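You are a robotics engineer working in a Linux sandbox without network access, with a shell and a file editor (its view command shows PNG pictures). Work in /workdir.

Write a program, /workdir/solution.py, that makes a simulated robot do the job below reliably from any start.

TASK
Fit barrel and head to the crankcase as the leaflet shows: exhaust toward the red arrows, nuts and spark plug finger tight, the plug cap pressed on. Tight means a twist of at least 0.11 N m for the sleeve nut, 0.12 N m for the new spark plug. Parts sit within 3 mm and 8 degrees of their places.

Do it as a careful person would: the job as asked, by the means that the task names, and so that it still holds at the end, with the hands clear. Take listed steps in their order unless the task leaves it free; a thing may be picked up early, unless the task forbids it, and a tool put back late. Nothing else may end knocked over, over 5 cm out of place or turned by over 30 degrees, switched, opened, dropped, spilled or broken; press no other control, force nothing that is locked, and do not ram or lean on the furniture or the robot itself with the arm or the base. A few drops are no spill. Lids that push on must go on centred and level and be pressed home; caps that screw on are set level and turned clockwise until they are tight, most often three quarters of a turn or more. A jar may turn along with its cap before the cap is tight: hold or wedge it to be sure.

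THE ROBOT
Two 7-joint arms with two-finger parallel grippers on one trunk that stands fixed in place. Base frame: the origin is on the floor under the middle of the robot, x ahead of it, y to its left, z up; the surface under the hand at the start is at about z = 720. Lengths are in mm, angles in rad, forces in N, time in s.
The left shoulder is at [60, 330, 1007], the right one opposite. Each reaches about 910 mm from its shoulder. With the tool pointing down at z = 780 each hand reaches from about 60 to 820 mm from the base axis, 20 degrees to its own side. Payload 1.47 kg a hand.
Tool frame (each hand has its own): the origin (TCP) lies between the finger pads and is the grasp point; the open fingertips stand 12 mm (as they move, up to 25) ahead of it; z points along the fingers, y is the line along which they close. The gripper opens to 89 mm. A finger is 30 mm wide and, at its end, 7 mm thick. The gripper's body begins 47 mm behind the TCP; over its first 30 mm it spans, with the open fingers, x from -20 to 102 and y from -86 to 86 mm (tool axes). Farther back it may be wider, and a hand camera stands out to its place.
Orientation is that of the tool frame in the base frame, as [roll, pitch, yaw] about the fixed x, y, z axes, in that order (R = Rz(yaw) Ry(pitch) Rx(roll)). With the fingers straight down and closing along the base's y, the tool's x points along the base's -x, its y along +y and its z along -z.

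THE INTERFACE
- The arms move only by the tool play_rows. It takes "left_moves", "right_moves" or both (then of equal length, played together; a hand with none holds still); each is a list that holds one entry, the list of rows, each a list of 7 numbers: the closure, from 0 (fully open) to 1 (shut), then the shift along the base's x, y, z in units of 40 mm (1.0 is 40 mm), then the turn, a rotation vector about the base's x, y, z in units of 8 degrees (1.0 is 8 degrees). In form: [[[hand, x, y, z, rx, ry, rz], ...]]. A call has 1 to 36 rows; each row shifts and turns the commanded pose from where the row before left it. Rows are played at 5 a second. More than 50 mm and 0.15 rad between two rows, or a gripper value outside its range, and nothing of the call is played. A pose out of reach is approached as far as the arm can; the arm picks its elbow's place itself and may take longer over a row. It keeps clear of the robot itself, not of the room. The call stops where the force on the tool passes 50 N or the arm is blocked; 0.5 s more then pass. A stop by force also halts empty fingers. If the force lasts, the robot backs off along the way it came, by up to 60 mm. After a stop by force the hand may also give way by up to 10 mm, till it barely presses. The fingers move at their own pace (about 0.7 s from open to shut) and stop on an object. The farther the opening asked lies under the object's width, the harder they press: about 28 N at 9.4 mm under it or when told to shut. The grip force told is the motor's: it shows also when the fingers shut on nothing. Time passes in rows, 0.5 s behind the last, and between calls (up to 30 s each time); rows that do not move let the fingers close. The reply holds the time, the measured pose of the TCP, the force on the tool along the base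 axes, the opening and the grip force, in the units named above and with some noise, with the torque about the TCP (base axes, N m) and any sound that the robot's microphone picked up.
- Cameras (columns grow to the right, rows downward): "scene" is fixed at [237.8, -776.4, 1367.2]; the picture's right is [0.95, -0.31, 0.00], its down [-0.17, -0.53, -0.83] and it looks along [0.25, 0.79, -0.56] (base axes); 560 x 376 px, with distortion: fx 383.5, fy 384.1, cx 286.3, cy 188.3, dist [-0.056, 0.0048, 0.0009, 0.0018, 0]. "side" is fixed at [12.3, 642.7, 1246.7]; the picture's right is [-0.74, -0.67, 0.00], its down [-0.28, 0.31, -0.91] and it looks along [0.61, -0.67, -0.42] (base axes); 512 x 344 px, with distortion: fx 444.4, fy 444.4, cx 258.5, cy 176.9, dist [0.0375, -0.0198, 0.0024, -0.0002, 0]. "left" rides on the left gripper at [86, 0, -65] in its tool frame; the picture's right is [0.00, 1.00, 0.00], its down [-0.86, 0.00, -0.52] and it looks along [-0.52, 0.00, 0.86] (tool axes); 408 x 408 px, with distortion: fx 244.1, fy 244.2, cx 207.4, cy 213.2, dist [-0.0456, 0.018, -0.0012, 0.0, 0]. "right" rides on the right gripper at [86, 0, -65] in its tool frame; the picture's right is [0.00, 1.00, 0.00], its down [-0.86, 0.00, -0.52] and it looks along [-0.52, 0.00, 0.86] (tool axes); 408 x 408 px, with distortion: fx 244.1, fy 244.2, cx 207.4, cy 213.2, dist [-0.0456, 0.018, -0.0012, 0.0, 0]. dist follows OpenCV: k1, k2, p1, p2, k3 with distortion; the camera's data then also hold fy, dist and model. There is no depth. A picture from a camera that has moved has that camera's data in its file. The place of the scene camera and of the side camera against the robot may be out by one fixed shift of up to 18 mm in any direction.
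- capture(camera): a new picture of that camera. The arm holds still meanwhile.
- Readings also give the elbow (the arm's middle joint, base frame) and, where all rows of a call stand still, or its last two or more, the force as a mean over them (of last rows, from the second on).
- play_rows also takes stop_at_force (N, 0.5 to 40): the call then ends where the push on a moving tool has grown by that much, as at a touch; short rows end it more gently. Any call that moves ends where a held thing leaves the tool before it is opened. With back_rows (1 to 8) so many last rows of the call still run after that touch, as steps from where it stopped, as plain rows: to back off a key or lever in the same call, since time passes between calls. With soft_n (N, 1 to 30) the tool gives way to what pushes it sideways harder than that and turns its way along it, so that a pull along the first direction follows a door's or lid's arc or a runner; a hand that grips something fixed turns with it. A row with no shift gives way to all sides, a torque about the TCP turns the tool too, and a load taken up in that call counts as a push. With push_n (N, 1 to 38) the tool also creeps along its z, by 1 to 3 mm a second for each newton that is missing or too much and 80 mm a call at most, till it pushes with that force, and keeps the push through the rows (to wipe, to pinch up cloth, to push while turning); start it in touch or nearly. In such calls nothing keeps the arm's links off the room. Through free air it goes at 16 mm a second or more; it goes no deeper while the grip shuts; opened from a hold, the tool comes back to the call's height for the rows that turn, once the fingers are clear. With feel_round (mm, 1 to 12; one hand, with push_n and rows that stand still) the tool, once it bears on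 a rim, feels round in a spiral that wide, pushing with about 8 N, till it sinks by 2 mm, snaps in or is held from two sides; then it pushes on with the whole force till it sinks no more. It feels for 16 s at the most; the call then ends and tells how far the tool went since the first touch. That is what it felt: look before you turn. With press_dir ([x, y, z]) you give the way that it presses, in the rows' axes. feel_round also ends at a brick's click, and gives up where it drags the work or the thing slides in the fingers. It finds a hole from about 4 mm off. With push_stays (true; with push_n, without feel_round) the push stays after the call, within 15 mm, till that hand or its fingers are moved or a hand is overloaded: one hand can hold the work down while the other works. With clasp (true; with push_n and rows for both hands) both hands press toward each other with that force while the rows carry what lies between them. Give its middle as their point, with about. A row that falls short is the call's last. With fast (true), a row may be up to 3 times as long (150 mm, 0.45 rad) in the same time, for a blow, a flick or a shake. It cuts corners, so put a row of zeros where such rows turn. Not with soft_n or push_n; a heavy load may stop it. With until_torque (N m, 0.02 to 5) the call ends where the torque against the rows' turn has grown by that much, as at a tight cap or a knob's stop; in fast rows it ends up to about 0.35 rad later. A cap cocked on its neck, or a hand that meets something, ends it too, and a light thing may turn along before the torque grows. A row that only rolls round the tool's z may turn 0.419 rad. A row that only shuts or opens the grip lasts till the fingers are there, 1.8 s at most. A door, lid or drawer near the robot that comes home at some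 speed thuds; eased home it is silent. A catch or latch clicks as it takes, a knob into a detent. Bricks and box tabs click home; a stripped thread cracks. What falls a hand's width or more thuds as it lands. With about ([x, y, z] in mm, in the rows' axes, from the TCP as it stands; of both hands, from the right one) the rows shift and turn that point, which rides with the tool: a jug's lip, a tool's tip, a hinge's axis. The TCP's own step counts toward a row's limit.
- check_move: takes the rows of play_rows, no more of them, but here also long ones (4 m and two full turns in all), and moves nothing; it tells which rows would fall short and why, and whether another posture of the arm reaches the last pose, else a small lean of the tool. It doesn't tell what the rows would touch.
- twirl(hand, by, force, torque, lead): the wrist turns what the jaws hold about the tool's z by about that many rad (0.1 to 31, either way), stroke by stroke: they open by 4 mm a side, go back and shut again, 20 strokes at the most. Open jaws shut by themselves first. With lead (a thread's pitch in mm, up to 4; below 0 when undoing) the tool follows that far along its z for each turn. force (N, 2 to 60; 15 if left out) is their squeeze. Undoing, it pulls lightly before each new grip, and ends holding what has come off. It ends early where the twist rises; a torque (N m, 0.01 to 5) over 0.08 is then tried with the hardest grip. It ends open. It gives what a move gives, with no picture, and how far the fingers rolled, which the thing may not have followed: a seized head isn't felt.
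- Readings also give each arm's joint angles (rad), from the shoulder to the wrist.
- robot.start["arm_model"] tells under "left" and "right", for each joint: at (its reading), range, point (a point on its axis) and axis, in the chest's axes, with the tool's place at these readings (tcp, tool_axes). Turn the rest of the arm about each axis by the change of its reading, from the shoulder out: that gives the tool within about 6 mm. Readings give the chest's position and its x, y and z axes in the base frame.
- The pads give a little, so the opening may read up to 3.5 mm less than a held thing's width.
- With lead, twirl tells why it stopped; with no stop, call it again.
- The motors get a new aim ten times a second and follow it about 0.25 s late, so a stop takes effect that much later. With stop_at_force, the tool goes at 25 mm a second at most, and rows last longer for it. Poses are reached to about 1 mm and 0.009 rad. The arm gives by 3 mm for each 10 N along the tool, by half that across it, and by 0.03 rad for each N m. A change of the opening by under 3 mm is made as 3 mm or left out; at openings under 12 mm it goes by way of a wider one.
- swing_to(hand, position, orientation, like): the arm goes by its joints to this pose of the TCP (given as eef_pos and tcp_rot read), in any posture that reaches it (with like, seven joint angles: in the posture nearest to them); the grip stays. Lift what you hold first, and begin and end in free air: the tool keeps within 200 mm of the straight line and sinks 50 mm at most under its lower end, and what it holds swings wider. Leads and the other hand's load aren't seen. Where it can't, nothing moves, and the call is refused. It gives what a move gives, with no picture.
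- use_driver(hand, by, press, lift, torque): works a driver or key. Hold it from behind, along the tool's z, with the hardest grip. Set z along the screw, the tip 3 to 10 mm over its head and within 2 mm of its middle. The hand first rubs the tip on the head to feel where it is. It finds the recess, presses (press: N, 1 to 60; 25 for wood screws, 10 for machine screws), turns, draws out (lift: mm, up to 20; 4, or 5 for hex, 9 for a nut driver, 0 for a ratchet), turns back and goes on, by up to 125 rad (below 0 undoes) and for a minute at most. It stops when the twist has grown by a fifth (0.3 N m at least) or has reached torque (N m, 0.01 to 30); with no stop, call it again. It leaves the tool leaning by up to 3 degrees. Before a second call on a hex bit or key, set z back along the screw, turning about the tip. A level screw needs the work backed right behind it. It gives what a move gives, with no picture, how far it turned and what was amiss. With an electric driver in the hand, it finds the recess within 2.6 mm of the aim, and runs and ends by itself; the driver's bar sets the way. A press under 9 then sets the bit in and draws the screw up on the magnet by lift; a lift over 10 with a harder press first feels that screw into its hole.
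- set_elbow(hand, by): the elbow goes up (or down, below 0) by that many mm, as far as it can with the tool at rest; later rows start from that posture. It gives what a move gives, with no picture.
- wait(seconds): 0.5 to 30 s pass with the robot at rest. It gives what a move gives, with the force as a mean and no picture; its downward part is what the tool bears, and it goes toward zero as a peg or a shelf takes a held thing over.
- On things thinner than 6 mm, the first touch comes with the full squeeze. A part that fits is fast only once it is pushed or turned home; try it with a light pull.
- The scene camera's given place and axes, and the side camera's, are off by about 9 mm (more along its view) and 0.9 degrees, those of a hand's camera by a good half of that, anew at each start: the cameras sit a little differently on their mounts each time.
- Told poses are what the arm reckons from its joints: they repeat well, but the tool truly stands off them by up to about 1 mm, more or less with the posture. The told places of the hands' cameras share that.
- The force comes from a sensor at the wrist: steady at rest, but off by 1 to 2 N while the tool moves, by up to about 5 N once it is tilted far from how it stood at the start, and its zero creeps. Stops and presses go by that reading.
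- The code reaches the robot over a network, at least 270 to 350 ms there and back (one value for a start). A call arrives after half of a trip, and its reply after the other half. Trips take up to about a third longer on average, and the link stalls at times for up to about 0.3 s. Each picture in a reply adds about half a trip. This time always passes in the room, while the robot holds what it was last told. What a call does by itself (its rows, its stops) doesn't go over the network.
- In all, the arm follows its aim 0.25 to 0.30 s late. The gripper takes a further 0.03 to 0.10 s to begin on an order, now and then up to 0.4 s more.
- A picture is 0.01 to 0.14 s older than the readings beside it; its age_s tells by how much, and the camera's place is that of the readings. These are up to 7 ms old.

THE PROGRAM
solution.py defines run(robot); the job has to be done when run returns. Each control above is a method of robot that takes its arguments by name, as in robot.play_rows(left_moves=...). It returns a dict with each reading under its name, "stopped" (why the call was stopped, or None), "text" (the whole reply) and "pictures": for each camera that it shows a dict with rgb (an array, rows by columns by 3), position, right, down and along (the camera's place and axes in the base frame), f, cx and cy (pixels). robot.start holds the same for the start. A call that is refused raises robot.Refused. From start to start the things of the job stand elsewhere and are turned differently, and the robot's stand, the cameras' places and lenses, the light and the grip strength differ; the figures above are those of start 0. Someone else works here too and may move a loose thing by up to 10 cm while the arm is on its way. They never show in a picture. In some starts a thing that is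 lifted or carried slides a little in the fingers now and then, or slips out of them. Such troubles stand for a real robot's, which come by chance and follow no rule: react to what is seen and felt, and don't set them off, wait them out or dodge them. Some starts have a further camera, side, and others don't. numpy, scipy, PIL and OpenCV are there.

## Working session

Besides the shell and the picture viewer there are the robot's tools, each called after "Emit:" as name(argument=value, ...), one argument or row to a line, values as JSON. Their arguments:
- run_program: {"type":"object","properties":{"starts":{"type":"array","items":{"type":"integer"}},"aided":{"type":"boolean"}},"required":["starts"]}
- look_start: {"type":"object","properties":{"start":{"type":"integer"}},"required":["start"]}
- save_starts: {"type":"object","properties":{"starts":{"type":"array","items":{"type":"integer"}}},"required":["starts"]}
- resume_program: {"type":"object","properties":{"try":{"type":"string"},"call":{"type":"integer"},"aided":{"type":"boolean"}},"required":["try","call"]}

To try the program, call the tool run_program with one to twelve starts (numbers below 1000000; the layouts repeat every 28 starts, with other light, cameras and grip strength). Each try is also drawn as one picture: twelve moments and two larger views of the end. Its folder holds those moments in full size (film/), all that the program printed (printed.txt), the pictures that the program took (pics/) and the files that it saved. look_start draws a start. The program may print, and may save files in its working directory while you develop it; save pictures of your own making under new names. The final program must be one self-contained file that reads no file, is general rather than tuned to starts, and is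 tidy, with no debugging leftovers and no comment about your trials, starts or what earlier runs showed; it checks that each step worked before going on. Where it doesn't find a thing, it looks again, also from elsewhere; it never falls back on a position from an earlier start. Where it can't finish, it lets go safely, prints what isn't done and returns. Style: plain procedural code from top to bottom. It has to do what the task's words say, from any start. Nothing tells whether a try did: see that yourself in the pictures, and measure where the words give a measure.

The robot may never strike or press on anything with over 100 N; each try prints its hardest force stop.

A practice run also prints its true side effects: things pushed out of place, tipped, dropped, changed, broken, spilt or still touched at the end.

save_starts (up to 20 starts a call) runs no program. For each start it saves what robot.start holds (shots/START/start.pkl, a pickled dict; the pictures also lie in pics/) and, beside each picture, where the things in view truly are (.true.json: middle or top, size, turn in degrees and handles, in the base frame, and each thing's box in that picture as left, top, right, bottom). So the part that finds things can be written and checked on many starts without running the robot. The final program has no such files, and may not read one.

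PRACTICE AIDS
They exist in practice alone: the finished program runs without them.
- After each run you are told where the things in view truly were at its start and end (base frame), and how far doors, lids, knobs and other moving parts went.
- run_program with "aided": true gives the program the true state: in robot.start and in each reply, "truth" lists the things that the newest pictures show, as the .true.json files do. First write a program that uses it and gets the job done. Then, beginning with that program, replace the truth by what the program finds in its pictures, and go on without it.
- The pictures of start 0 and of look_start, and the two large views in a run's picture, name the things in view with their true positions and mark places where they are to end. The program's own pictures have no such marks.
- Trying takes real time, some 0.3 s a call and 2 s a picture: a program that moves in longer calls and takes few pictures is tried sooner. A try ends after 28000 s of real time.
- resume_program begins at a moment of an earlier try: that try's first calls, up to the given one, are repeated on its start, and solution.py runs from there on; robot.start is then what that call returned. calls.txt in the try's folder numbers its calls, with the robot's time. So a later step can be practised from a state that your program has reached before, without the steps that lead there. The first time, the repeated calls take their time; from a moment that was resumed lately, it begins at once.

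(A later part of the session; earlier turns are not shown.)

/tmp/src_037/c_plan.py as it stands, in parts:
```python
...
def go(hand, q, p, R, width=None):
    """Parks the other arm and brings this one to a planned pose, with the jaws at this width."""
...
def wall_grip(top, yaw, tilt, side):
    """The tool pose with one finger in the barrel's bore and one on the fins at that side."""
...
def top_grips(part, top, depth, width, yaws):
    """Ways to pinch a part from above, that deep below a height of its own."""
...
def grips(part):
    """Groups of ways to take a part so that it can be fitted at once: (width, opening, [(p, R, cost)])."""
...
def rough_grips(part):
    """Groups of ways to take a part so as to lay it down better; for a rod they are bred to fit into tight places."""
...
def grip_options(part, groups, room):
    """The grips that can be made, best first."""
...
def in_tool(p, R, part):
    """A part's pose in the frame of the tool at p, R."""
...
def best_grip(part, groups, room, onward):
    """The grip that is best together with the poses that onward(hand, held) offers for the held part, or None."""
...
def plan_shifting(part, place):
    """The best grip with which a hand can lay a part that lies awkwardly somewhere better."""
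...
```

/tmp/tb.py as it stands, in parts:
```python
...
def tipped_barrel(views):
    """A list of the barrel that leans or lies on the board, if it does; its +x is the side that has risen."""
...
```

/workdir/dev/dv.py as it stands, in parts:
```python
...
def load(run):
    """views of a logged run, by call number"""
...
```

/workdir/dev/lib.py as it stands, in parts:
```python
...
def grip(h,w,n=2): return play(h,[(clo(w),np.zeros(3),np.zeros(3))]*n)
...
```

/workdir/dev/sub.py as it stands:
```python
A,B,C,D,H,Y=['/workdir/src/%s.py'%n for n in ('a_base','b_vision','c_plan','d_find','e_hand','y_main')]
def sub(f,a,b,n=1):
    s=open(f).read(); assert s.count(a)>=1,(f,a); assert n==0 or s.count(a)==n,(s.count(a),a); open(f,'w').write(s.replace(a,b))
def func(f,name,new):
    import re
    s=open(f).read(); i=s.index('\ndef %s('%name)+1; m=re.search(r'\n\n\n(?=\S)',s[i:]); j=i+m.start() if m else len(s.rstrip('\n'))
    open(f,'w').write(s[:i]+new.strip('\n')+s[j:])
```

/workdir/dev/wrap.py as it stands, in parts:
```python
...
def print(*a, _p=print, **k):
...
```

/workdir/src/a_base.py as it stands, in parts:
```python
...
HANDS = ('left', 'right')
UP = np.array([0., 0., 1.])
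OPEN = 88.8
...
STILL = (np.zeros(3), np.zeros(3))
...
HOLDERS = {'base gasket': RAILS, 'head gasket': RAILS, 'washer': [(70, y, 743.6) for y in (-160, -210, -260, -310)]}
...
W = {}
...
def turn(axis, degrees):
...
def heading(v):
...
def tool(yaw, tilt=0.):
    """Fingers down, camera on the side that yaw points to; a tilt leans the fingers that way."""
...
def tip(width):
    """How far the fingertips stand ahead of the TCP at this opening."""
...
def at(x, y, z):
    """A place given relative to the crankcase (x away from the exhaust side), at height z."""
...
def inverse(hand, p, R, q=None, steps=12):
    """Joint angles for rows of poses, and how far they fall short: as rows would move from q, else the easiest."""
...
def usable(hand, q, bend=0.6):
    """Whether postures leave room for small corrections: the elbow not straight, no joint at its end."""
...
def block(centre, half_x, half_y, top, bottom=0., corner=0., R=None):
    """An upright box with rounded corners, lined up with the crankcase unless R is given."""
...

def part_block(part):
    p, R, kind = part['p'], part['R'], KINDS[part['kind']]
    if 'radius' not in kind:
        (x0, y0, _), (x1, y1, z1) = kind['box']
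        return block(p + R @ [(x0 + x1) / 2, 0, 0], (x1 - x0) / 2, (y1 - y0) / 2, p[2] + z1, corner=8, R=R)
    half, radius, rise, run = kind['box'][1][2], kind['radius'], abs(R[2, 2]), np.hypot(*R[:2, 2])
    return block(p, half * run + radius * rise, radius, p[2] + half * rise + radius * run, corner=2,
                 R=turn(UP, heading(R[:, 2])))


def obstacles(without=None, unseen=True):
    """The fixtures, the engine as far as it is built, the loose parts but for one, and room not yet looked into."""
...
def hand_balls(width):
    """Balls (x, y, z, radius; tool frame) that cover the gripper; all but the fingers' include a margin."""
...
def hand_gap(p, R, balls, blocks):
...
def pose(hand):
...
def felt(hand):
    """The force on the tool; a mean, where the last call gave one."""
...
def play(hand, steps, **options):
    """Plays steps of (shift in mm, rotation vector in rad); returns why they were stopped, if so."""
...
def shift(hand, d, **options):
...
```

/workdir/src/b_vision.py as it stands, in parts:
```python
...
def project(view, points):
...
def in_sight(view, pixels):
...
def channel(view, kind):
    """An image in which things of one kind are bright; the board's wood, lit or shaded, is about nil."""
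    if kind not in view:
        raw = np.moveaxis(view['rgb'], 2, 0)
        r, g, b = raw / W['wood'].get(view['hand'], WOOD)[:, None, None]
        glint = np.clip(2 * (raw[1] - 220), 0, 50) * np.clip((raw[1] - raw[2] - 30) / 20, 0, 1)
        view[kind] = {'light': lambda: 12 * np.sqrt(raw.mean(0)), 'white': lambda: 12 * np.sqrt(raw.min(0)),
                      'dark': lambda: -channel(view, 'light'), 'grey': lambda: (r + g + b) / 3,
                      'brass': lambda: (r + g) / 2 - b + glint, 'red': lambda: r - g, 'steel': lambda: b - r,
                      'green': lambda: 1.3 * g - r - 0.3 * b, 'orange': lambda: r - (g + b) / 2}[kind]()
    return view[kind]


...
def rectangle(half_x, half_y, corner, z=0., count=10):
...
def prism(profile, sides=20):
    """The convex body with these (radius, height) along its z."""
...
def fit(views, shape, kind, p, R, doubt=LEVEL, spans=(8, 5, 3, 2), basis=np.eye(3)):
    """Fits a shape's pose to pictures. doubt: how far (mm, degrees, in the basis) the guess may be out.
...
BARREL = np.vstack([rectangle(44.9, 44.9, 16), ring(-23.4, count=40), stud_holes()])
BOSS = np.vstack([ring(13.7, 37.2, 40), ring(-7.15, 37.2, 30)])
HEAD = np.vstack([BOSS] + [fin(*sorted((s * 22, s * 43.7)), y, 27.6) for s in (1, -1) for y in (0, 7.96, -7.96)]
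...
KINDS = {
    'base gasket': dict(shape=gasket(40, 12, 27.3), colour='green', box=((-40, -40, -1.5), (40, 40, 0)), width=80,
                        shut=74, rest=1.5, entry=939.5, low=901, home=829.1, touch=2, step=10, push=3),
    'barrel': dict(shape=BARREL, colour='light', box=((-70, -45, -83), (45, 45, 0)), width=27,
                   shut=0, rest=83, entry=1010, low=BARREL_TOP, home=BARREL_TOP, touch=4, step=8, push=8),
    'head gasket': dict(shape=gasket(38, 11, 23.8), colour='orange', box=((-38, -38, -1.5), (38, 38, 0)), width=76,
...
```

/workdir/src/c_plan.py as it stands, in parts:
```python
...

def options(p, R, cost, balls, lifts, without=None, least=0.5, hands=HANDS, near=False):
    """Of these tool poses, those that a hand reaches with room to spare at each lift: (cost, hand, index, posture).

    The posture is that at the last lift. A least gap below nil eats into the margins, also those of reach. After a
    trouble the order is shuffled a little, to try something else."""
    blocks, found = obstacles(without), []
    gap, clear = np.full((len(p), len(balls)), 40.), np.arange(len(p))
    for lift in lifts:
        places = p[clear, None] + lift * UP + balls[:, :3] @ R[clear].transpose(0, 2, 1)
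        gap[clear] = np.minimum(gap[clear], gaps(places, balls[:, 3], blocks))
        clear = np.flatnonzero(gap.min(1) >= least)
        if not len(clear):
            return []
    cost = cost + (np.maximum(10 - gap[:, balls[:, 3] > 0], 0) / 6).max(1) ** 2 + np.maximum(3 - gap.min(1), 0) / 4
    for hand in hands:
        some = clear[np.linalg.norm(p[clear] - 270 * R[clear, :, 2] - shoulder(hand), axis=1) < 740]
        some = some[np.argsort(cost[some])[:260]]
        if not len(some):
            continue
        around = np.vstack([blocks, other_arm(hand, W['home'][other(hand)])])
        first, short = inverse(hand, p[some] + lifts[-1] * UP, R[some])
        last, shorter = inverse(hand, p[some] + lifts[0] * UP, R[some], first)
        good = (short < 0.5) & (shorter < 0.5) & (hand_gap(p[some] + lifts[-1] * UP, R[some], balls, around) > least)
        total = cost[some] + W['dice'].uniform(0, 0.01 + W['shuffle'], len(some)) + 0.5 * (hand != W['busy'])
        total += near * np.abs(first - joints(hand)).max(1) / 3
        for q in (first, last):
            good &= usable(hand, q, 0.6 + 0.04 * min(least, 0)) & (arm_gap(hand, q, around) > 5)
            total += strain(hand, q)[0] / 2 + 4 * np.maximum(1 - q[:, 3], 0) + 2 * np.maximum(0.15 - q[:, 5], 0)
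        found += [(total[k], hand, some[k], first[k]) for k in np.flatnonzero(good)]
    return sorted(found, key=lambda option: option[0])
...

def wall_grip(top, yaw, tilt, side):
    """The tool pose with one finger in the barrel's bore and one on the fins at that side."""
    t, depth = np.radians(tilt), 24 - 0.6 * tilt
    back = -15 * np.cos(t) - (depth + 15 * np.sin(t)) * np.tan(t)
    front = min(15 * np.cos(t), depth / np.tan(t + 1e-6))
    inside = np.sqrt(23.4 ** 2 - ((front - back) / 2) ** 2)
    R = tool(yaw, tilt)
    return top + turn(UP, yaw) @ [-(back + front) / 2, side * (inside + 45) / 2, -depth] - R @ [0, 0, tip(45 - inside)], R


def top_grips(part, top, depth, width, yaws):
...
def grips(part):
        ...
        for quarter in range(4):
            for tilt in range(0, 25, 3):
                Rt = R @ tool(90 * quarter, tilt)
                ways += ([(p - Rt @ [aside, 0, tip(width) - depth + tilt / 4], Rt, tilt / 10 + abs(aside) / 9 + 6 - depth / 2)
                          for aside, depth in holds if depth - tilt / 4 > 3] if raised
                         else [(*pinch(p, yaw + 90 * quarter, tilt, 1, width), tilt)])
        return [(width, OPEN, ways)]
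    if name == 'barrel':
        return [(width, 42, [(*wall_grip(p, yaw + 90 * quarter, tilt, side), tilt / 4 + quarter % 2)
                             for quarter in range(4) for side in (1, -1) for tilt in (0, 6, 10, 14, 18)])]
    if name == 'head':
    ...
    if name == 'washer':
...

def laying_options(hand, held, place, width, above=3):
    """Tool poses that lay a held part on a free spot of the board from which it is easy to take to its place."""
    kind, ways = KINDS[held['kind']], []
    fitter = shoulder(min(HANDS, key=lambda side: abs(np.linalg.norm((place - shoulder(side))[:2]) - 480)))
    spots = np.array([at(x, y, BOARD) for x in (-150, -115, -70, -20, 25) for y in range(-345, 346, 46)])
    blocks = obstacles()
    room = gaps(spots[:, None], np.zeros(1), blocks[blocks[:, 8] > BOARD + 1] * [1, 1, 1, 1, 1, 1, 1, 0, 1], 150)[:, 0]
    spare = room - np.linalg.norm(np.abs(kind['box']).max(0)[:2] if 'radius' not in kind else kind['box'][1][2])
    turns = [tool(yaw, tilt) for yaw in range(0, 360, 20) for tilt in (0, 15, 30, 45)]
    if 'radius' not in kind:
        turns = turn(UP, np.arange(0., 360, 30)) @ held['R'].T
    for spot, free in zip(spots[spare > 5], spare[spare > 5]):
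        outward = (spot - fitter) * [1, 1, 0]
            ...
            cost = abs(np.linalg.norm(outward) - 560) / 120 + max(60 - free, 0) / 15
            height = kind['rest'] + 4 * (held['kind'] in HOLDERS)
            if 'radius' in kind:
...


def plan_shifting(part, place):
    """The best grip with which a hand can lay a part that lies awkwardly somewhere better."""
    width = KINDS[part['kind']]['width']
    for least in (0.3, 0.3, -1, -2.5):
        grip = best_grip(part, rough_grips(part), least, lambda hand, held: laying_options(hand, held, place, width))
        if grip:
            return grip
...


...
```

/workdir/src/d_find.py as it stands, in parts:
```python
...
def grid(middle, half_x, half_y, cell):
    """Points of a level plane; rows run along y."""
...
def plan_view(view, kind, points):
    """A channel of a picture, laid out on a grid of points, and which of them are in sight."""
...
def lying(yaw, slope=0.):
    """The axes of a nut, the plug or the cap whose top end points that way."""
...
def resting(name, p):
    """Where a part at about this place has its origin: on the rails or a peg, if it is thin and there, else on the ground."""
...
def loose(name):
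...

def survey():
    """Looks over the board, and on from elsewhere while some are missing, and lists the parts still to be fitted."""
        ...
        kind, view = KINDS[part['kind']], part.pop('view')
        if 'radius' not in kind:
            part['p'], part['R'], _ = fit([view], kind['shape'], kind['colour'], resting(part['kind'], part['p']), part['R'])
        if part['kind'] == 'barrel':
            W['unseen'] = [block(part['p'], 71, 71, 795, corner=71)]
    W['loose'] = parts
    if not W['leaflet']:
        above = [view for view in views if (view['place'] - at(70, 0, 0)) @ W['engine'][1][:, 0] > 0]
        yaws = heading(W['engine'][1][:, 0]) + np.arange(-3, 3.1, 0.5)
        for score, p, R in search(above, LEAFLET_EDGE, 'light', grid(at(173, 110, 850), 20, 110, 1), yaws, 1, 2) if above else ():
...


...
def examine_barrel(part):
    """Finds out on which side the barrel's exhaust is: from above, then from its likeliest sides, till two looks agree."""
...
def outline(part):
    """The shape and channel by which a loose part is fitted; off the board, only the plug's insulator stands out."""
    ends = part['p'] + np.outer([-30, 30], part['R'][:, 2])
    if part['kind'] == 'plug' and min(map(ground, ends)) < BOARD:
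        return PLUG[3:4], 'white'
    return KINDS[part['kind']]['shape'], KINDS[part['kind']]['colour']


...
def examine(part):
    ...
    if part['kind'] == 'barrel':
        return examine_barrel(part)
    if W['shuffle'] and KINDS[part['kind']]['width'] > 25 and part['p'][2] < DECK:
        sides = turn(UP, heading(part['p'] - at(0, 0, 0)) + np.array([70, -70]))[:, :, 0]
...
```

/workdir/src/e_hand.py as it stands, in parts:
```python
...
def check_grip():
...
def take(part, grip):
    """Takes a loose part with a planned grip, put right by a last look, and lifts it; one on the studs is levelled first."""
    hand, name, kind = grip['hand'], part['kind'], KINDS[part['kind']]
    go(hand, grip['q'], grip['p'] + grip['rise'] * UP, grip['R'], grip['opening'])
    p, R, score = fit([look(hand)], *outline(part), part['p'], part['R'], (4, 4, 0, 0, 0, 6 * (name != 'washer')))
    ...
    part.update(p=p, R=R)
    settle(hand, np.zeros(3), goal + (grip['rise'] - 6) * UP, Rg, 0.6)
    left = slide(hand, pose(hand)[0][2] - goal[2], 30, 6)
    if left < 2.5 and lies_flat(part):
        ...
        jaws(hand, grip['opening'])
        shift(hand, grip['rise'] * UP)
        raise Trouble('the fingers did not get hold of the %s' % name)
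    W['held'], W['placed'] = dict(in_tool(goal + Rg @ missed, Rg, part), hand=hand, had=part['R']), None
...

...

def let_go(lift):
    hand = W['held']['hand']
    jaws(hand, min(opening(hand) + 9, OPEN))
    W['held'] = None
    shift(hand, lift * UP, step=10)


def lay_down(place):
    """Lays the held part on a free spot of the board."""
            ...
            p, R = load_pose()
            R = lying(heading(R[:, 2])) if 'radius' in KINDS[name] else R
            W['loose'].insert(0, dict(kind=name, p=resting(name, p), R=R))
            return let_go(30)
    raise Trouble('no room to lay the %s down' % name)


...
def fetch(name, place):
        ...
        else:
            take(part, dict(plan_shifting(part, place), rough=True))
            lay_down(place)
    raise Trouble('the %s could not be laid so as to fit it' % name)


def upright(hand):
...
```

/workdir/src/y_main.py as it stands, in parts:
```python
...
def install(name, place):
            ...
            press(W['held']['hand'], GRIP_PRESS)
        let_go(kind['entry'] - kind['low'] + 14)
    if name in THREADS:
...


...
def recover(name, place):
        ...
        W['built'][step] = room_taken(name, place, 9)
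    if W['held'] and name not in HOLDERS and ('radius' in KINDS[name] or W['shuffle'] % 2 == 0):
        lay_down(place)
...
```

View /tmp/a.png

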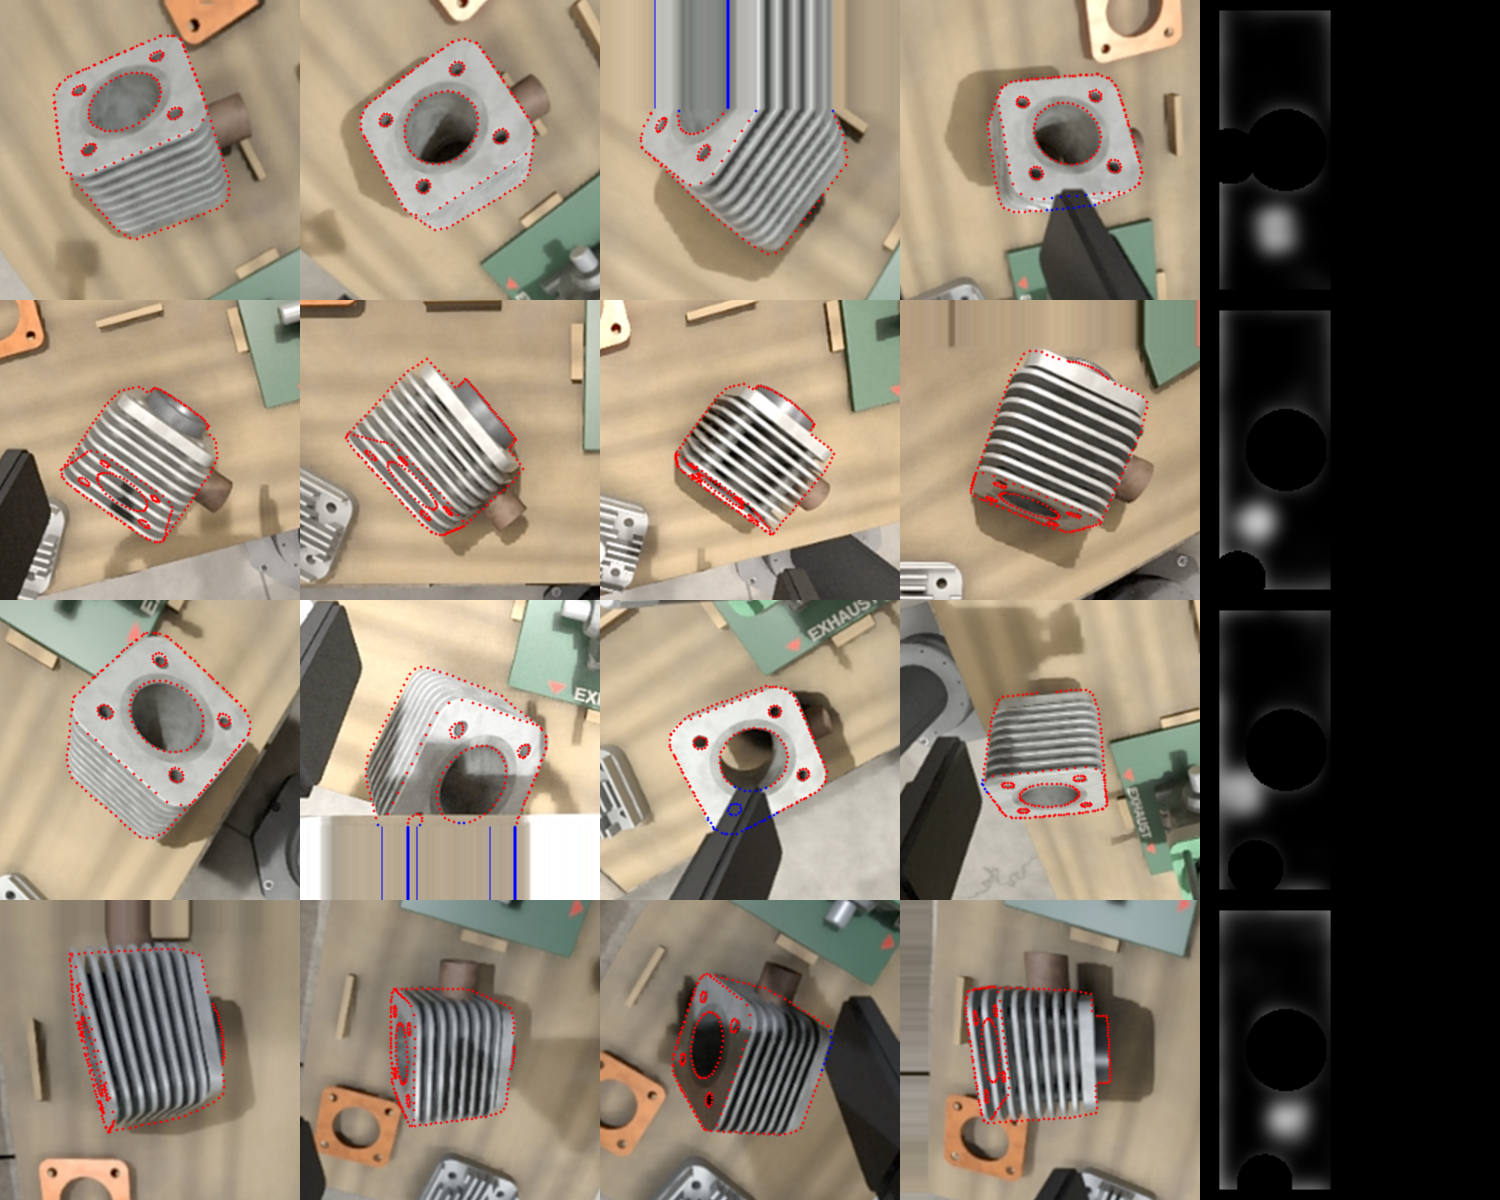

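```bash
cd /workdir; cp -r src /tmp/src_before_tipped; cat > /tmp/e.py <<'E'
exec(open('/workdir/dev/sub.py').read())
# vision
sub(B,"""'green': lambda: 1.3 * g - r - 0.3 * b, 'orange': lambda: r - (g + b) / 2}[kind]()""",
"""'green': lambda: 1.3 * g - r - 0.3 * b, 'orange': lambda: r - (g + b) / 2,
                      'metal': lambda: cv2.morphologyEx(360 * (b - r) / (r + g + b + 30), cv2.MORPH_CLOSE, np.ones((5, 5)))
                      }[kind]()""")
sub(B,"""BOSS = np.vstack(""","""BARREL_BODY = [np.vstack([rectangle(*tier, 2)[:, :3] for tier in ((45, 45, 16, 0), (45, 45, 16, -58), (40, 40, 12, -72))]),
               prism([(26.8, -72), (26.8, -83)])]
BOSS = np.vstack(""")
# base
sub(A,'''def part_block(part):
    p, R, kind = part['p'], part['R'], KINDS[part['kind']]
''','''def tipped(part):
    """Whether this is a barrel that does not stand on its foot; its +x then is the side that has risen."""
    return part['kind'] == 'barrel' and part['R'][2, 2] < 0.995


def part_block(part):
    p, R, kind = part['p'], part['R'], KINDS[part['kind']]
    if tipped(part):
        return block(p - 41 * R[:, 2], 65, 70, p[2] + 45 * R[2, 0], corner=40, R=turn(UP, heading(R[:, 2])))
''')
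# plan
sub(C,'''def options(p, R, cost, balls, lifts, without=None, least=0.5, hands=HANDS, near=False):''','''def way_off(part):
    """The direction from which a part is taken: from above, but a tipped barrel along its steepest axis."""
    return part['R'][:, part['R'][2].argmax()] if part and tipped(part) else UP


def options(p, R, cost, balls, lifts, part=None, least=0.5, hands=HANDS, near=False):''')
sub(C,'''    The posture is that at the last lift. A least gap below nil eats into the margins, also those of reach. After a
    trouble the order is shuffled a little, to try something else."""
    blocks, found = obstacles(without), []''','''    The posture is that at the last lift; a part that is to be taken is not in the way. A least gap below nil eats into
    the margins, also those of reach. After a trouble the order is shuffled a little, to try something else."""
    blocks, up, found = obstacles(part), way_off(part), []''')
sub(C,"p[clear, None] + lift * UP +","p[clear, None] + lift * up +")
sub(C,"lifts[-1] * UP","lifts[-1] * up",2)
sub(C,"lifts[0] * UP","lifts[0] * up")
sub(C,'''def wall_grip(top, yaw, tilt, side):
    """The tool pose with one finger in the barrel's bore and one on the fins at that side."""''','''def wall_grip(part, yaw, tilt, side):
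    """The tool pose with one finger in the barrel's bore and one on the fins at that side."""''')
sub(C,'''    R = tool(yaw, tilt)
    return top + turn(UP, yaw) @ [-(back + front) / 2, side * (inside + 45) / 2, -depth] - R @ [0, 0, tip(45 - inside)], R
''','''    R = tool(yaw, tilt)
    p = turn(UP, yaw) @ [-(back + front) / 2, side * (inside + 45) / 2, -depth] - R @ [0, 0, tip(45 - inside)]
    return part['p'] + part['R'] @ p, part['R'] @ R
''')
sub(C,"wall_grip(p, yaw + 90 * quarter, tilt, side)","wall_grip(part, 90 * quarter, tilt, side)")
sub(C,'''    if 'radius' not in kind:
        return grips(part) + [''','''    if tipped(part) and axis[2] < part['R'][2, 0]:
        side = dict(p=p - 36 * axis, R=part['R'] @ turn([0, 1, 0], 90))
        return [(72, OPEN, top_grips(side, 45, 15.5, 72, (90, 270)))]
    if 'radius' not in kind:
        return grips(part) + [''')
sub(C,'''def laying_options(hand, held, place, width, above=3):
    """Tool poses that lay a held part on a free spot of the board from which it is easy to take to its place."""
''','''def by_its_ends(held):
    """Whether this is a barrel held between its top and its flange."""
    return held['kind'] == 'barrel' and abs(held['R'][1, 2]) > 0.7


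def laying_options(hand, held, place, width, above=3):
    """Tool poses that lay a held part on a free spot of the board from which it is easy to take to its place.

    A barrel held by its ends is set down leaning, for the hand's sake, but so little that it settles on its foot."""
''')
sub(C,'''        turns = turn(UP, np.arange(0., 360, 30)) @ held['R'].T
''','''        turns = turn(UP, np.arange(0., 360, 30)) @ turn([0, -1, 0], 22 * by_its_ends(held)) @ held['R'].T
''')
sub(C,"height = kind['rest'] + 4 * (held['kind'] in HOLDERS)","height = kind['rest'] + 4 * (held['kind'] in HOLDERS or by_its_ends(held))")
sub(C,'''    width = KINDS[part['kind']]['width']
    for least in (0.3, 0.3, -1, -2.5):''','''    width = OPEN if tipped(part) else KINDS[part['kind']]['width']
    for least in (0.3, 0.3, -1, -2.5):''')
# find
sub(D,'''def survey():''','''def tipped_barrel(views, heads):
    """A list of the barrel, if it leans or lies on the board: the grey body there that is neither engine nor head."""
    points = grid(at(-30, 0, 778), 200, 400, 4)
    images, shown = map(np.array, zip(*[plan_view(view, 'metal', points) for view in views]))
    support = cv2.GaussianBlur(((shown * (images > 25)).sum(0) / (shown.sum(0) + 0.5)) ** 2, None, 6)
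    support *= (np.abs((points - at(-30, 0, 778)) @ W['engine'][1]) < [150, 375, 1]).all(2)
    for middle, room in [(at(0, 0, 0), 110)] + [(head['p'], 75) for head in heads]:
        support *= np.linalg.norm((points - middle)[..., :2], axis=2) > room
    if support.max() < 0.4:
        return []
    middle = points.reshape(-1, 3)[support.argmax()]
    views = sorted([view for view in views if in_sight(view, project(view, middle))],
                   key=lambda view: np.linalg.norm(view['place'] - middle))[:4]
    guesses = [turn(UP, yaw) @ turn([0, -1, 0], lean) for lean in (5, 38, 69, 90) for yaw in range(0, 360, 30)]
    p, R, score = max((fit(views, BARREL_BODY, 'metal', middle + 38 * R[:, 2], R, (15, 15, 5, 10, 10, 15), (16, 9, 5, 3, 2))
                       for R in guesses), key=lambda each: each[2])
    part = dict(kind='barrel', p=p, R=max(R @ turn(UP, [0, 90, 180, 270]), key=lambda axes: axes[2, 0]))
    return [part] if score > 0.35 and tipped(part) else []


def survey():''')
sub(D,'''    W['loose'] = parts
''','''    W['loose'] = parts
    for barrel in tipped_barrel(views, loose('head')) if W['shuffle'] and 'barrel' in found else ():
        W['loose'], W['unseen'] = [part for part in parts if part['kind'] != 'barrel'] + [barrel], []
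''')
sub(D,'''    ends = part['p'] + np.outer([-30, 30], part['R'][:, 2])
''','''    ends = part['p'] + np.outer([-30, 30], part['R'][:, 2])
    if tipped(part) and part['R'][2, 2] < 0.7:
        return BARREL_BODY, 'metal'
''')
sub(D,"        return examine_barrel(part)\n","        return not tipped(part) and examine_barrel(part)\n")
# hand
func(H,'slide','''
def slide(hand, distance, step, limit, up=UP):
    """Lowers the hand in steps, giving way sideways, till it is that far down or is held up; returns the way left."""
    play(hand, [STILL] * 2)
    zero, left, give = felt(hand), distance, np.zeros(3)
    bottom = pose(hand)[0] @ up - distance
    for _ in range(int(2 * distance / step) + 12):
        if left < 0.5:
            break
        length = min(step, left)
        rows = int(np.ceil(length / 2))
        guard = dict(stop_at_force=limit + 2) if rows > 1 else {}
        stopped = play(hand, [((give - length * up) / rows, np.zeros(3))] * rows + [STILL] * 2, **guard)
        before, left, push = left, pose(hand)[0] @ up - bottom, felt(hand) - zero
        if W['held']:
            check_grip()
        if before - left < 1 if stopped else push @ up > limit:
            break
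        aside = push - push @ up * up
        give = 0.12 * aside * (np.linalg.norm(aside) > 1.2 and not stopped)
    return left
''')
sub(H,'''    hand, name, kind = grip['hand'], part['kind'], KINDS[part['kind']]
    go(hand, grip['q'], grip['p'] + grip['rise'] * UP,''','''    hand, name, kind, up = grip['hand'], part['kind'], KINDS[part['kind']], way_off(part)
    go(hand, grip['q'], grip['p'] + grip['rise'] * up,''')
sub(H,'''goal + (grip['rise'] - 6) * UP, Rg, 0.6)
    left = slide(hand, pose(hand)[0][2] - goal[2], 30, 6)''','''goal + (grip['rise'] - 6) * up, Rg, 0.6)
    left = slide(hand, (pose(hand)[0] - goal) @ up, 30, 6, up)''')
sub(H,"        shift(hand, grip['rise'] * UP)\n","        shift(hand, grip['rise'] * up)\n")
sub(H,'''def let_go(lift):''','''def let_go(away):''')
sub(H,'''    W['held'] = None
    shift(hand, lift * UP, step=10)''','''    W['held'] = None
    shift(hand, away, step=10)''')
sub(H,'''            R = lying(heading(R[:, 2])) if 'radius' in KINDS[name] else R
            W['loose'].insert(0, dict(kind=name, p=resting(name, p), R=R))
            return let_go(30)''','''            R = lying(heading(R[:, 2])) if 'radius' in KINDS[name] else turn(UP, heading(R[:, 0]))
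            W['loose'].insert(0, dict(kind=name, p=resting(name, p), R=R))
            return let_go(-60 * pose(hand)[1][:, 2] if by_its_ends(held) else 30 * UP)''')
sub(H,'''            take(part, dict(plan_shifting(part, place), rough=True))
            lay_down(place)
''','''            take(part, dict(plan_shifting(part, place), rough=True))
            lay_down(place)
        if tipped(part):
            survey()
''')
sub(Y,"let_go(kind['entry'] - kind['low'] + 14)","let_go((kind['entry'] - kind['low'] + 14) * UP)")
sub(Y,"('radius' in KINDS[name] or W['shuffle'] % 2 == 0)","('radius' in KINDS[name] or by_its_ends(W['held']) or W['shuffle'] % 2 == 0)")
E
python /tmp/e.py; cat dev/build.py; grep -n "let_go\|options(.*without" src/*.py dev/m_late.py | head; for s in 841 845 857 859; do ls runs/041_start$s/cp | tr '\n' ' '; echo; done
```

```text
import sys,glob,base64,zlib
s=''.join(open(f).read() for f in sorted(glob.glob('/workdir/src/[a-z]_*.py')))
for f in sys.argv[1:]:
    if ':' in f:
        r,n=f.split(':');d=open('/workdir/runs/%s/cp/%03d.pkl'%(r,int(n)),'rb').read();s+='\nRESUME=%r\n'%base64.b64encode(zlib.compress(d)).decode()
    else: s+='\n'+open('/workdir/dev/%s.py'%f).read()
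compile(s,'solution.py','exec');open('/workdir/solution.py','w').write(s);print(len(s.split('\n')),'lines')
src/e_hand.py:103:def let_go(away):
src/e_hand.py:121:            return let_go(-60 * pose(hand)[1][:, 2] if by_its_ends(held) else 30 * UP)
src/y_main.py:71:        let_go((kind['entry'] - kind['low'] + 14) * UP)
060.pkl 109.pkl 131.pkl 157.pkl 183.pkl 210.pkl 
038.pkl 077.pkl 094.pkl 120.pkl 147.pkl 172.pkl 
053.pkl 093.pkl 111.pkl 139.pkl 152.pkl 181.pkl 
036.pkl 071.pkl 091.pkl 117.pkl 142.pkl 167.pkl 
```

```bash
cd /workdir; cat dev/stop_hg.py; cat > /tmp/q.py <<'E'
exec(open('/workdir/dev/dv.py').read())
for s,cp in ((841,157),(845,120),(857,181),(859,117)):
    V=load('041_start%d'%s); ks=[k for k in sorted(V) if 'survey' in V[k]['where']][-12:]
    W.update(pickle.load(open('/workdir/runs/041_start%d/cp/%03d.pkl'%(s,cp),'rb')))
    W['now']={h+'_joint angles':W['home'][h] for h in HANDS}
    W['loose']=[q for q in W['loose'] if q['kind']!='barrel'];W['unseen']=[]
    t0=time.time(); b=tipped_barrel([V[k] for k in ks],loose('head'))[0]; W['loose'].append(b); t1=time.time()
    try:
        g=plan_shifting(b,at(0,0,0)); held=in_tool(g['p'],g['R'],b); o=laying_options(g['hand'],held,at(0,0,0),g['width'])
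        print(s,'%.1f %.1f'%(t1-t0,time.time()-t1),b['R'][2],g['hand'],g['width'],'%.1f'%g['cost'],g['R'][:,2],len(o),'%.1f'%o[0]['cost'],o[0]['p']-at(0,0,0),o[0]['R'][:,2])
    except Trouble as e: print(s,e)
E
python /tmp/q.py
```

```text
STOP = 'head gasket'
841 3.5 0.3 [0.62 0.   0.78] left 27 0.2 [-0.11 -0.61 -0.78] 11 5.0 [-166.79  317.28  843.97] [ 0. -0. -1.]
845 3.5 0.3 [1.   0.01 0.01] right 72 2.5 [ 0.08  0.08 -0.99] 17 3.2 [ -98.77 -375.    831.98] [-0.75  0.55 -0.37]
857 no way to take the barrel
859 no way to take the barrel
```

```bash
cd /workdir; cat > /tmp/q2.py <<'E'
exec(open('/workdir/dev/dv.py').read())
for s,cp in ((857,181),(859,117)):
    V=load('041_start%d'%s); ks=[k for k in sorted(V) if 'survey' in V[k]['where']][-12:]
    W.update(pickle.load(open('/workdir/runs/041_start%d/cp/%03d.pkl'%(s,cp),'rb')))
    W['now']={h+'_joint angles':W['home'][h] for h in HANDS}
    W['loose']=[q for q in W['loose'] if q['kind']!='barrel'];W['unseen']=[]
    b=tipped_barrel([V[k] for k in ks],loose('head'))[0]; W['loose'].append(b)
    G=grip_options(b,rough_grips(b),-2.5); print(s,len(G),W['engine'][0])
    for g in G[:6]:
        held=in_tool(g['p'],g['R'],b); print(g['hand'],g['R'][:,2],g['R'][:,0],'%.1f'%g['cost'],[len(laying_options(g['hand'],held,at(0,0,0),w)) for w in (OPEN,27)])
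    w,wide,ways=rough_grips(b)[0]; p,R,c=map(np.array,zip(*ways))
    print(hand_gap(p,R,hand_balls(wide),obstacles(b)))
    for h in HANDS:
        q,sh=inverse(h,p,R); print(h,sh.round(0),usable(h,q).astype(int))
E
python /tmp/q2.py
```

```text
857 60 [643.22 -25.31   0.  ]
left [ 0.06  0.51 -0.86] [-0.19 -0.84 -0.51] 0.2 [0, 0]
left [ 0.06  0.51 -0.86] [0.19 0.84 0.51] 2.3 [0, 0]
right [ 0.04  0.42 -0.91] [-0.19 -0.89 -0.42] 2.8 [0, 0]
right [ 0.06  0.51 -0.86] [-0.98  0.19  0.05] 3.3 [0, 0]
left [ 0.08  0.59 -0.8 ] [0.18 0.78 0.6 ] 3.4 [0, 0]
left [ 0.06  0.51 -0.86] [-0.98  0.19  0.05] 3.5 [0, 0]
[ 40.    40.    40.    40.    39.14   8.16   6.71   2.85  -0.51  -3.15  33.18  29.61  21.66  13.8    3.9   38.72  26.21  18.48  11.55   5.87   8.16   9.42  11.21  13.77
  17.07  40.    40.    40.    40.    40.     6.31   4.2    5.74   9.56  15.24 -12.74  -1.48   6.48  14.76  23.33]
left [0. 0. 0. 0. 0. 0. 0. 0. 0. 0. 0. 0. 0. 0. 0. 0. 0. 0. 0. 0. 0. 0. 0. 0. 0. 0. 0. 0. 0. 0. 0. 0. 0. 0. 0. 0. 0. 0. 0. 0.] [1 1 1 1 1 1 1 1 1 1 1 1 1 1 1 1 1 1 1 1 1 1 1 1 1 1 1 1 1 1 1 1 1 1 1 1 1 1 1 1]
right [0. 0. 0. 0. 0. 0. 0. 0. 0. 0. 0. 0. 0. 0. 0. 0. 0. 0. 0. 0. 0. 0. 0. 0. 0. 0. 0. 0. 0. 0. 0. 0. 0. 0. 0. 0. 0. 0. 0. 0.] [1 1 1 1 1 1 1 1 1 1 1 1 1 1 1 1 1 1 1 1 1 1 1 1 1 1 1 1 1 1 1 1 1 1 1 1 1 1 1 1]
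859 20 [491.89  25.9    0.  ]
left [ 0.35  0.09 -0.93] [ 0.21 -0.98 -0.01] 1.6 [0, 0]
right [ 0.35  0.09 -0.93] [-0.21  0.98  0.01] 1.7 [0, 0]
right [ 0.35  0.09 -0.93] [ 0.21 -0.98 -0.01] 1.8 [0, 0]
left [ 0.33  0.19 -0.93] [-0.25  0.96  0.11] 1.9 [0, 0]
left [ 0.37 -0.01 -0.93] [ 0.18 -0.98  0.08] 1.9 [0, 0]
left [ 0.38 -0.08 -0.92] [ 0.15 -0.98  0.15] 1.9 [0, 0]
[19.48 27.33 33.65 40.   40.   40.   40.   40.   40.   40.  ]
left [0. 0. 0. 0. 0. 0. 0. 0. 0. 0.] [1 1 1 1 1 1 1 1 1 1]
right [0. 0. 0. 0. 0. 0. 0. 0. 0. 0.] [1 1 1 1 1 1 1 1 1 1]
```

```bash
cd /workdir; cat > /tmp/e.py <<'E'
exec(open('/workdir/dev/sub.py').read())
sub(C,"def laying_options(hand, held, place, width, above=3):","def laying_options(hand, held, place, width, above=3, without=None):")
sub(C,"""    blocks = obstacles()
    room =""","""    blocks = obstacles(without)
    room =""")
sub(C,"""        grip = best_grip(part, rough_grips(part), least, lambda hand, held: laying_options(hand, held, place, width))""",
"""        grip = best_grip(part, rough_grips(part), least,
                         lambda hand, held: laying_options(hand, held, place, width, without=part))""")
E
python /tmp/e.py; sed -i "s/g\['width'\])$/g['width'],without=b)/" /tmp/q.py; python /tmp/q.py; sed -i "s/for w in (OPEN,27)/for w in (OPEN,27)/" /tmp/q2.py
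```

```text
841 3.5 0.4 [0.62 0.   0.78] left 27 0.2 [-0.11 -0.61 -0.78] 86 2.5 [-131.79  317.39  843.97] [ 0. -0. -1.]
845 3.9 0.4 [1.   0.01 0.01] right 72 2.5 [ 0.08  0.08 -0.99] 18 3.2 [ -98.35 -316.08  831.98] [-0.85 -0.37 -0.37]
857 no way to take the barrel
859 3.7 0.3 [ 0.93 -0.01  0.36] left 72 1.6 [ 0.35  0.09 -0.93] 14 4.7 [-178.73  157.19  831.43] [ 0.46  0.8  -0.37]
```

```bash
cd /workdir; cat > /tmp/e.py <<'E'
exec(open('/workdir/dev/sub.py').read())
sub(C,"""    spare = room - np.linalg.norm(np.abs(kind['box']).max(0)[:2] if 'radius' not in kind else kind['box'][1][2])""",
"""    spare = room - (kind['box'][1][2] if 'radius' in kind else 1.41 * kind['box'][1][1])""")
E
python /tmp/e.py; python /tmp/q.py;  python dev/build.py wrap stop_hg 041_start857:181
```

```text
841 3.6 0.5 [0.62 0.   0.78] left 27 0.2 [-0.11 -0.61 -0.78] 102 1.4 [-116.05  376.13  843.97] [-0.  0. -1.]
845 3.7 0.8 [1.   0.01 0.01] left 72 0.5 [-0.    0.02 -1.  ] 37 3.9 [-178.65 -165.03  831.43] [ 0.46  0.8  -0.37]
857 3.4 0.4 [0.51 0.05 0.86] left 27 0.2 [ 0.06  0.51 -0.86] 51 3.8 [-122.73 -130.74  843.97] [ 0.  0. -1.]
859 3.7 0.5 [ 0.93 -0.01  0.36] left 72 2.0 [ 0.35  0.09 -0.93] 34 3.9 [-178.73  157.19  831.43] [ 0.46  0.8  -0.37]
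2075 lines
```

Emit:
resume_program(
  try="041_start857",
  call=181,
  aided=true,
)

```text
start 857: the program ran to its end; ended at 548 s after 108 calls; force stops 0; side effects: none; picture: runs/042_start857/film.png
truly, at the start (base frame, mm): base gasket middle [713.0, 160.0, 745.0], turned -90.0 degrees; cylinder barrel middle [545.0, 147.0, 773.0], turned -11.0 degrees; head gasket middle [713.0, 275.0, 745.0], turned -90.0 degrees; finned head middle [562.0, 292.0, 751.0], turned 70.0 degrees; washer middle [713.0, -185.0, 743.0], turned -90.0 degrees; washer middle [713.0, -235.0, 743.0], turned -90.0 degrees; washer middle [713.0, -285.0, 743.0], turned -90.0 degrees; washer middle [713.0, -335.0, 743.0], turned -90.0 degrees; sleeve nut middle [515.0, -274.0, 739.0], turned 84.0 degrees; sleeve nut middle [632.0, -137.0, 739.0], turned -83.0 degrees; sleeve nut middle [588.0, -378.0, 739.0], turned 95.0 degrees; sleeve nut middle [683.0, -373.0, 739.0], turned 110.0 degrees; new spark plug middle [720.0, -378.0, 742.0], turned 102.0 degrees; plug cap middle [626.0, -402.0, 742.0], turned 34.0 degrees; crankcase middle [643.0, -25.0, 835.0], turned -90.0 degrees
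truly, at the end (base frame, mm): base gasket middle [643.0, -25.0, 829.0], turned -90.0 degrees; cylinder barrel middle [630.0, -25.0, 860.0], turned -90.0 degrees; head gasket middle [713.0, 275.0, 745.0], turned -90.0 degrees; finned head middle [562.0, 292.0, 751.0], turned 70.0 degrees; washer middle [713.0, -185.0, 743.0], turned -90.0 degrees; washer middle [713.0, -235.0, 743.0], turned -90.0 degrees; washer middle [713.0, -285.0, 743.0], turned -90.0 degrees; washer middle [713.0, -335.0, 743.0], turned -90.0 degrees; sleeve nut middle [515.0, -274.0, 739.0], turned 76.0 degrees; sleeve nut middle [632.0, -137.0, 739.0], turned -74.0 degrees; sleeve nut middle [588.0, -378.0, 739.0], turned 87.0 degrees; sleeve nut middle [683.0, -373.0, 739.0], turned 102.0 degrees; new spark plug middle [720.0, -378.0, 742.0], turned 101.0 degrees; plug cap middle [625.0, -400.0, 742.0], turned 122.0 degrees
287: Stopped
```

```bash
cd /workdir; grep -E "TROUBLE|HEARD|DONE|take|lay_down|let_go" runs/042_start857/log.txt | grep -v settle | cut -c1-150 | head -30;  python dev/build.py wrap stop_hg 041_start845:120
```

```text
181 336 TROUBLE no barrel was found run<<module><_run_code<_run_module_as_main
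205 391 . l [648.5 313.9 993.9] [0.1 0.1 -0.4] -0.01 w42.0/0 jaws<take 
206 395 . l [487.9 61.6 850] [-0.2 0 -0.5] -0.04 w42.0/0 travel<take 
207 395 look l take 
207 395 fit light 1 [521 73.5 816.6] by [-0.4 -0.5 0] [0 0 0.2] 0.75 take
209 398 . l [488.8 63.6 845.4] [-0.1 0 -0.6] 0.00 w42.0/0 slide<take 
210 402 . l [491 79.1 820.2] [-0.1 0.1 -0.6] 0.01 w42.0/0 slide<take 
211 404 . l [490.8 79.2 820.5] [-0.8 0.6 -0.1] 0.06 w26.8/28 jaws<take 
212 406 . l [490.2 80 855] [0.1 0.1 -7.2] 0.00 w26.8/28 take 
213 407 . l [490.1 79.4 870.9] [-0.2 0.2 -7.4] -0.03 w26.8/28 travel<lay_down 
214 409 . l [378.7 30.8 1082.4] [0.2 0 -7.4] 0.00 w26.8/28 travel<lay_down 
215 411 . l [477.6 164 844.6] [-0.1 0.4 -7] 0.00 w26.8/27 travel<lay_down 
216 413 . l [477.8 163.3 844.5] [-0.2 0.1 -7] -0.01 w26.8/27 slide<lay_down 
217 417 . l [477.7 163.1 817.6] [0.4 0.4 -4.7] 0.05 w26.8/27 slide<lay_down 
218 419 . l [477 164 817.1] [-0.6 2.1 1.1] -0.01 w26.8/28 slide<lay_down  row 4 : FORCE
219 421 . l [478.1 163.6 817.4] [-0.1 0.2 -1.6] -0.01 w36.4/0 jaws<let_go 
220 422 . l [477.3 163.6 847.8] [0.1 0.1 -0.4] -0.01 w36.4/0 let_go<lay_down 
237 455 . r [250.8 -560.6 1097.2] [-0.1 -0.1 -0.2] 0.00 w42.4/0 jaws<take 
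238 459 . r [589.6 -173.6 1084.4] [0.3 0 0.1] -0.01 w42.4/0 travel<take 
239 462 . r [508.7 107.8 868.8] [0 0.3 -0.1] 0.00 w42.4/0 travel<take 
240 464 . r [507.5 109.6 851] [0.1 0.4 -0.5] 0.01 w42.4/0 travel<take 
241 464 look r take 
241 464 fit light 1 [494.5 136.7 815] by [1.4 0.5 0] [0 0 0.2] 0.71 take
245 469 . r [510.4 109.1 845.9] [0.2 -0.1 -0.6] -0.01 w42.4/0 slide<take 
246 473 . r [510.2 109.4 816.2] [-0.2 0.3 -0.1] 0.01 w42.4/0 slide<take 
247 475 . r [510 108.9 815.8] [-0.2 -0.6 0.2] 0.03 w26.8/28 jaws<take 
248 477 . r [510 109.4 852] [0.1 -0.1 -7] -0.01 w26.8/28 take 
283 534 . r [643.8 -57.4 902.3] [0 0.1 -1.1] 0.00 w35.2/0 jaws<let_go 
284 538 . r [642.6 -56.9 1017.9] [-0.2 -0.1 -0.5] -0.01 w35.2/0 let_go 
287 541 DONE barrel cpu 32
2075 lines
```

Emit:
resume_program(
  try="041_start845",
  call=120,
  aided=true,
)

```text
start 845: the program ran to its end; ended at 431 s after 108 calls; force stops 0; side effects: none; picture: runs/043_start845/film.png
truly, at the start (base frame, mm): base gasket middle [613.0, 260.0, 745.0], turned -90.0 degrees; cylinder barrel middle [410.0, 251.0, 773.0], turned -70.0 degrees; head gasket middle [613.0, 375.0, 745.0], turned -90.0 degrees; finned head middle [413.0, 422.0, 751.0], turned 149.0 degrees; washer middle [613.0, -85.0, 743.0], turned -90.0 degrees; washer middle [613.0, -135.0, 743.0], turned -90.0 degrees; washer middle [613.0, -185.0, 743.0], turned -90.0 degrees; washer middle [613.0, -235.0, 743.0], turned -90.0 degrees; sleeve nut middle [465.0, -147.0, 739.0], turned 110.0 degrees; sleeve nut middle [671.0, 50.0, 739.0], turned 16.0 degrees; sleeve nut middle [664.0, -153.0, 739.0], turned -171.0 degrees; sleeve nut middle [429.0, 62.0, 739.0], turned -5.0 degrees; new spark plug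 middle [575.0, -65.0, 742.0], turned -34.0 degrees; plug cap middle [558.0, -285.0, 742.0], turned -131.0 degrees; crankcase middle [543.0, 75.0, 835.0], turned -90.0 degrees; hammer middle [835.0, -127.0, 861.0], turned -93.0 degrees
truly, at the end (base frame, mm): base gasket middle [543.0, 75.0, 829.0], turned -91.0 degrees; cylinder barrel middle [530.0, 75.0, 860.0], turned -90.0 degrees; head gasket middle [613.0, 375.0, 745.0], turned -90.0 degrees; finned head middle [413.0, 422.0, 751.0], turned 149.0 degrees; sleeve nut middle [465.0, -147.0, 739.0], turned 100.0 degrees; sleeve nut middle [671.0, 50.0, 739.0], turned 13.0 degrees; sleeve nut middle [664.0, -153.0, 739.0], turned -164.0 degrees; sleeve nut middle [429.0, 62.0, 739.0], turned -7.0 degrees; new spark plug middle [575.0, -65.0, 742.0], turned -34.0 degrees; plug cap middle [556.0, -283.0, 742.0], turned 140.0 degrees; clutch cover middle [506.0, -617.0, 740.0], turned -90.0 degrees
226: Stopped
```

```bash
cd /workdir; grep -E "TROUBLE|HEARD|DONE|take|lay_down|let_go" runs/043_start845/log.txt | grep -v settle | cut -c1-150 | head -22;  python dev/build.py wrap stop_hg 041_start859:117
```

```text
120 215 TROUBLE no barrel was found run<<module><_run_code<_run_module_as_main
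146 276 . l [466.6 271 860] [-0.8 0.3 -0.1] 0.01 w88.8/0 travel<take 
147 276 look l take 
147 276 fit metal 1 [440.6 298.9 777.3] by [-0.6 1 0] [0 0 -0.9] 0.48 take
151 282 . l [466.1 272 854.6] [-0.7 0.2 0] 0.00 w88.8/0 slide<take 
152 286 . l [465 272.2 824.4] [-0.6 0 0.2] 0.01 w88.8/0 slide<take 
153 288 . l [465.2 272.2 824.9] [0.2 -1.1 0.2] -0.05 w72.0/26 jaws<take 
154 290 . l [464.8 272.1 860] [-0.5 -0.1 -6.7] 0.00 w72.0/26 take 
155 291 . l [464.4 272.4 876.8] [-0.8 0.3 -6.9] 0.00 w72.0/26 travel<lay_down 
156 294 . l [388 180.7 1012.2] [-0.2 0.1 -7] -0.02 w72.0/26 travel<lay_down 
157 295 . l [364.9 184.7 846.8] [0.1 0.2 -6.8] -0.01 w72.0/26 travel<lay_down 
158 297 . l [365 185.6 831.8] [0.5 -0.1 -6.8] 0.05 w72.0/26 travel<lay_down 
159 298 . l [365.1 185.7 831.9] [0.4 0.2 -6.7] 0.02 w72.0/26 slide<lay_down 
160 302 . l [364.4 185.3 806.1] [-0.5 -0.2 -4.6] 0.02 w72.0/26 slide<lay_down  row 16 : FORCE
161 304 . l [364.3 185.2 805.9] [-0.5 0 -5] 0.00 w72.0/26 slide<lay_down  row 3 : FORCE
162 305 . l [364.4 185.2 805.7] [0 0.2 -1.8] 0.01 w82.1/1 jaws<let_go 
163 307 . l [336 137.2 827] [0.3 0.1 -0.3] 0.01 w81.6/0 let_go<lay_down 
183 351 . r [386.6 199.1 955.9] [-0.5 0.5 -0.4] -0.01 w42.5/0 jaws<take 
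184 352 . r [394.9 231.1 852.4] [-0.5 0.8 -0.7] -0.02 w42.5/0 travel<take 
185 352 look r take 
185 352 fit light 1 [380.1 204.5 815] by [1.2 0.4 0] [0 0 0] 0.49 take
187 355 . r [395.5 232.1 845.7] [-0.4 0.6 -0.5] 0.00 w42.5/0 slide<take 
2075 lines
```

Emit:
resume_program(
  try="041_start859",
  call=117,
  aided=true,
)

```text
start 859: the program ran to its end; ended at 400 s after 99 calls; force stops 0; side effects: none; picture: runs/044_start859/film.png
truly, at the start (base frame, mm): base gasket middle [563.0, 210.0, 745.0], turned -90.0 degrees; cylinder barrel middle [399.0, 214.0, 773.0], turned 63.0 degrees; head gasket middle [563.0, 325.0, 745.0], turned -90.0 degrees; finned head middle [436.0, 382.0, 751.0], turned 171.0 degrees; washer middle [563.0, -135.0, 743.0], turned -90.0 degrees; washer middle [563.0, -185.0, 743.0], turned -90.0 degrees; washer middle [563.0, -235.0, 743.0], turned -90.0 degrees; washer middle [563.0, -285.0, 743.0], turned -90.0 degrees; sleeve nut middle [398.0, -273.0, 739.0], turned 67.0 degrees; sleeve nut middle [459.0, -193.0, 739.0], turned -114.0 degrees; sleeve nut middle [607.0, -106.0, 739.0], turned -89.0 degrees; sleeve nut middle [388.0, -148.0, 739.0], turned 41.0 degrees; new spark plug middle [361.0, -189.0, 742.0], turned 171.0 degrees; plug cap middle [476.0, -320.0, 742.0], turned -18.0 degrees; crankcase middle [493.0, 25.0, 835.0], turned -90.0 degrees; engine board middle [463.0, 25.0, 734.0], turned -90.0 degrees
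truly, at the end (base frame, mm): base gasket middle [493.0, 25.0, 829.0], turned -90.0 degrees; cylinder barrel middle [480.0, 25.0, 860.0], turned -90.0 degrees; head gasket middle [563.0, 325.0, 745.0], turned -90.0 degrees; finned head middle [436.0, 382.0, 751.0], turned 171.0 degrees; washer middle [563.0, -135.0, 743.0], turned -90.0 degrees; washer middle [563.0, -185.0, 743.0], turned -90.0 degrees; washer middle [563.0, -235.0, 743.0], turned -90.0 degrees; washer middle [563.0, -285.0, 743.0], turned -90.0 degrees; sleeve nut middle [398.0, -273.0, 739.0], turned 58.0 degrees; sleeve nut middle [459.0, -193.0, 739.0], turned -102.0 degrees; sleeve nut middle [607.0, -106.0, 739.0], turned -79.0 degrees; sleeve nut middle [388.0, -148.0, 739.0], turned 34.0 degrees; new spark plug middle [361.0, -189.0, 742.0], turned 171.0 degrees; plug cap middle [477.0, -318.0, 742.0], turned 69.0 degrees; spark plug middle [641.0, 551.0, 926.0], turned -90.0 degrees
214: Stopped
```

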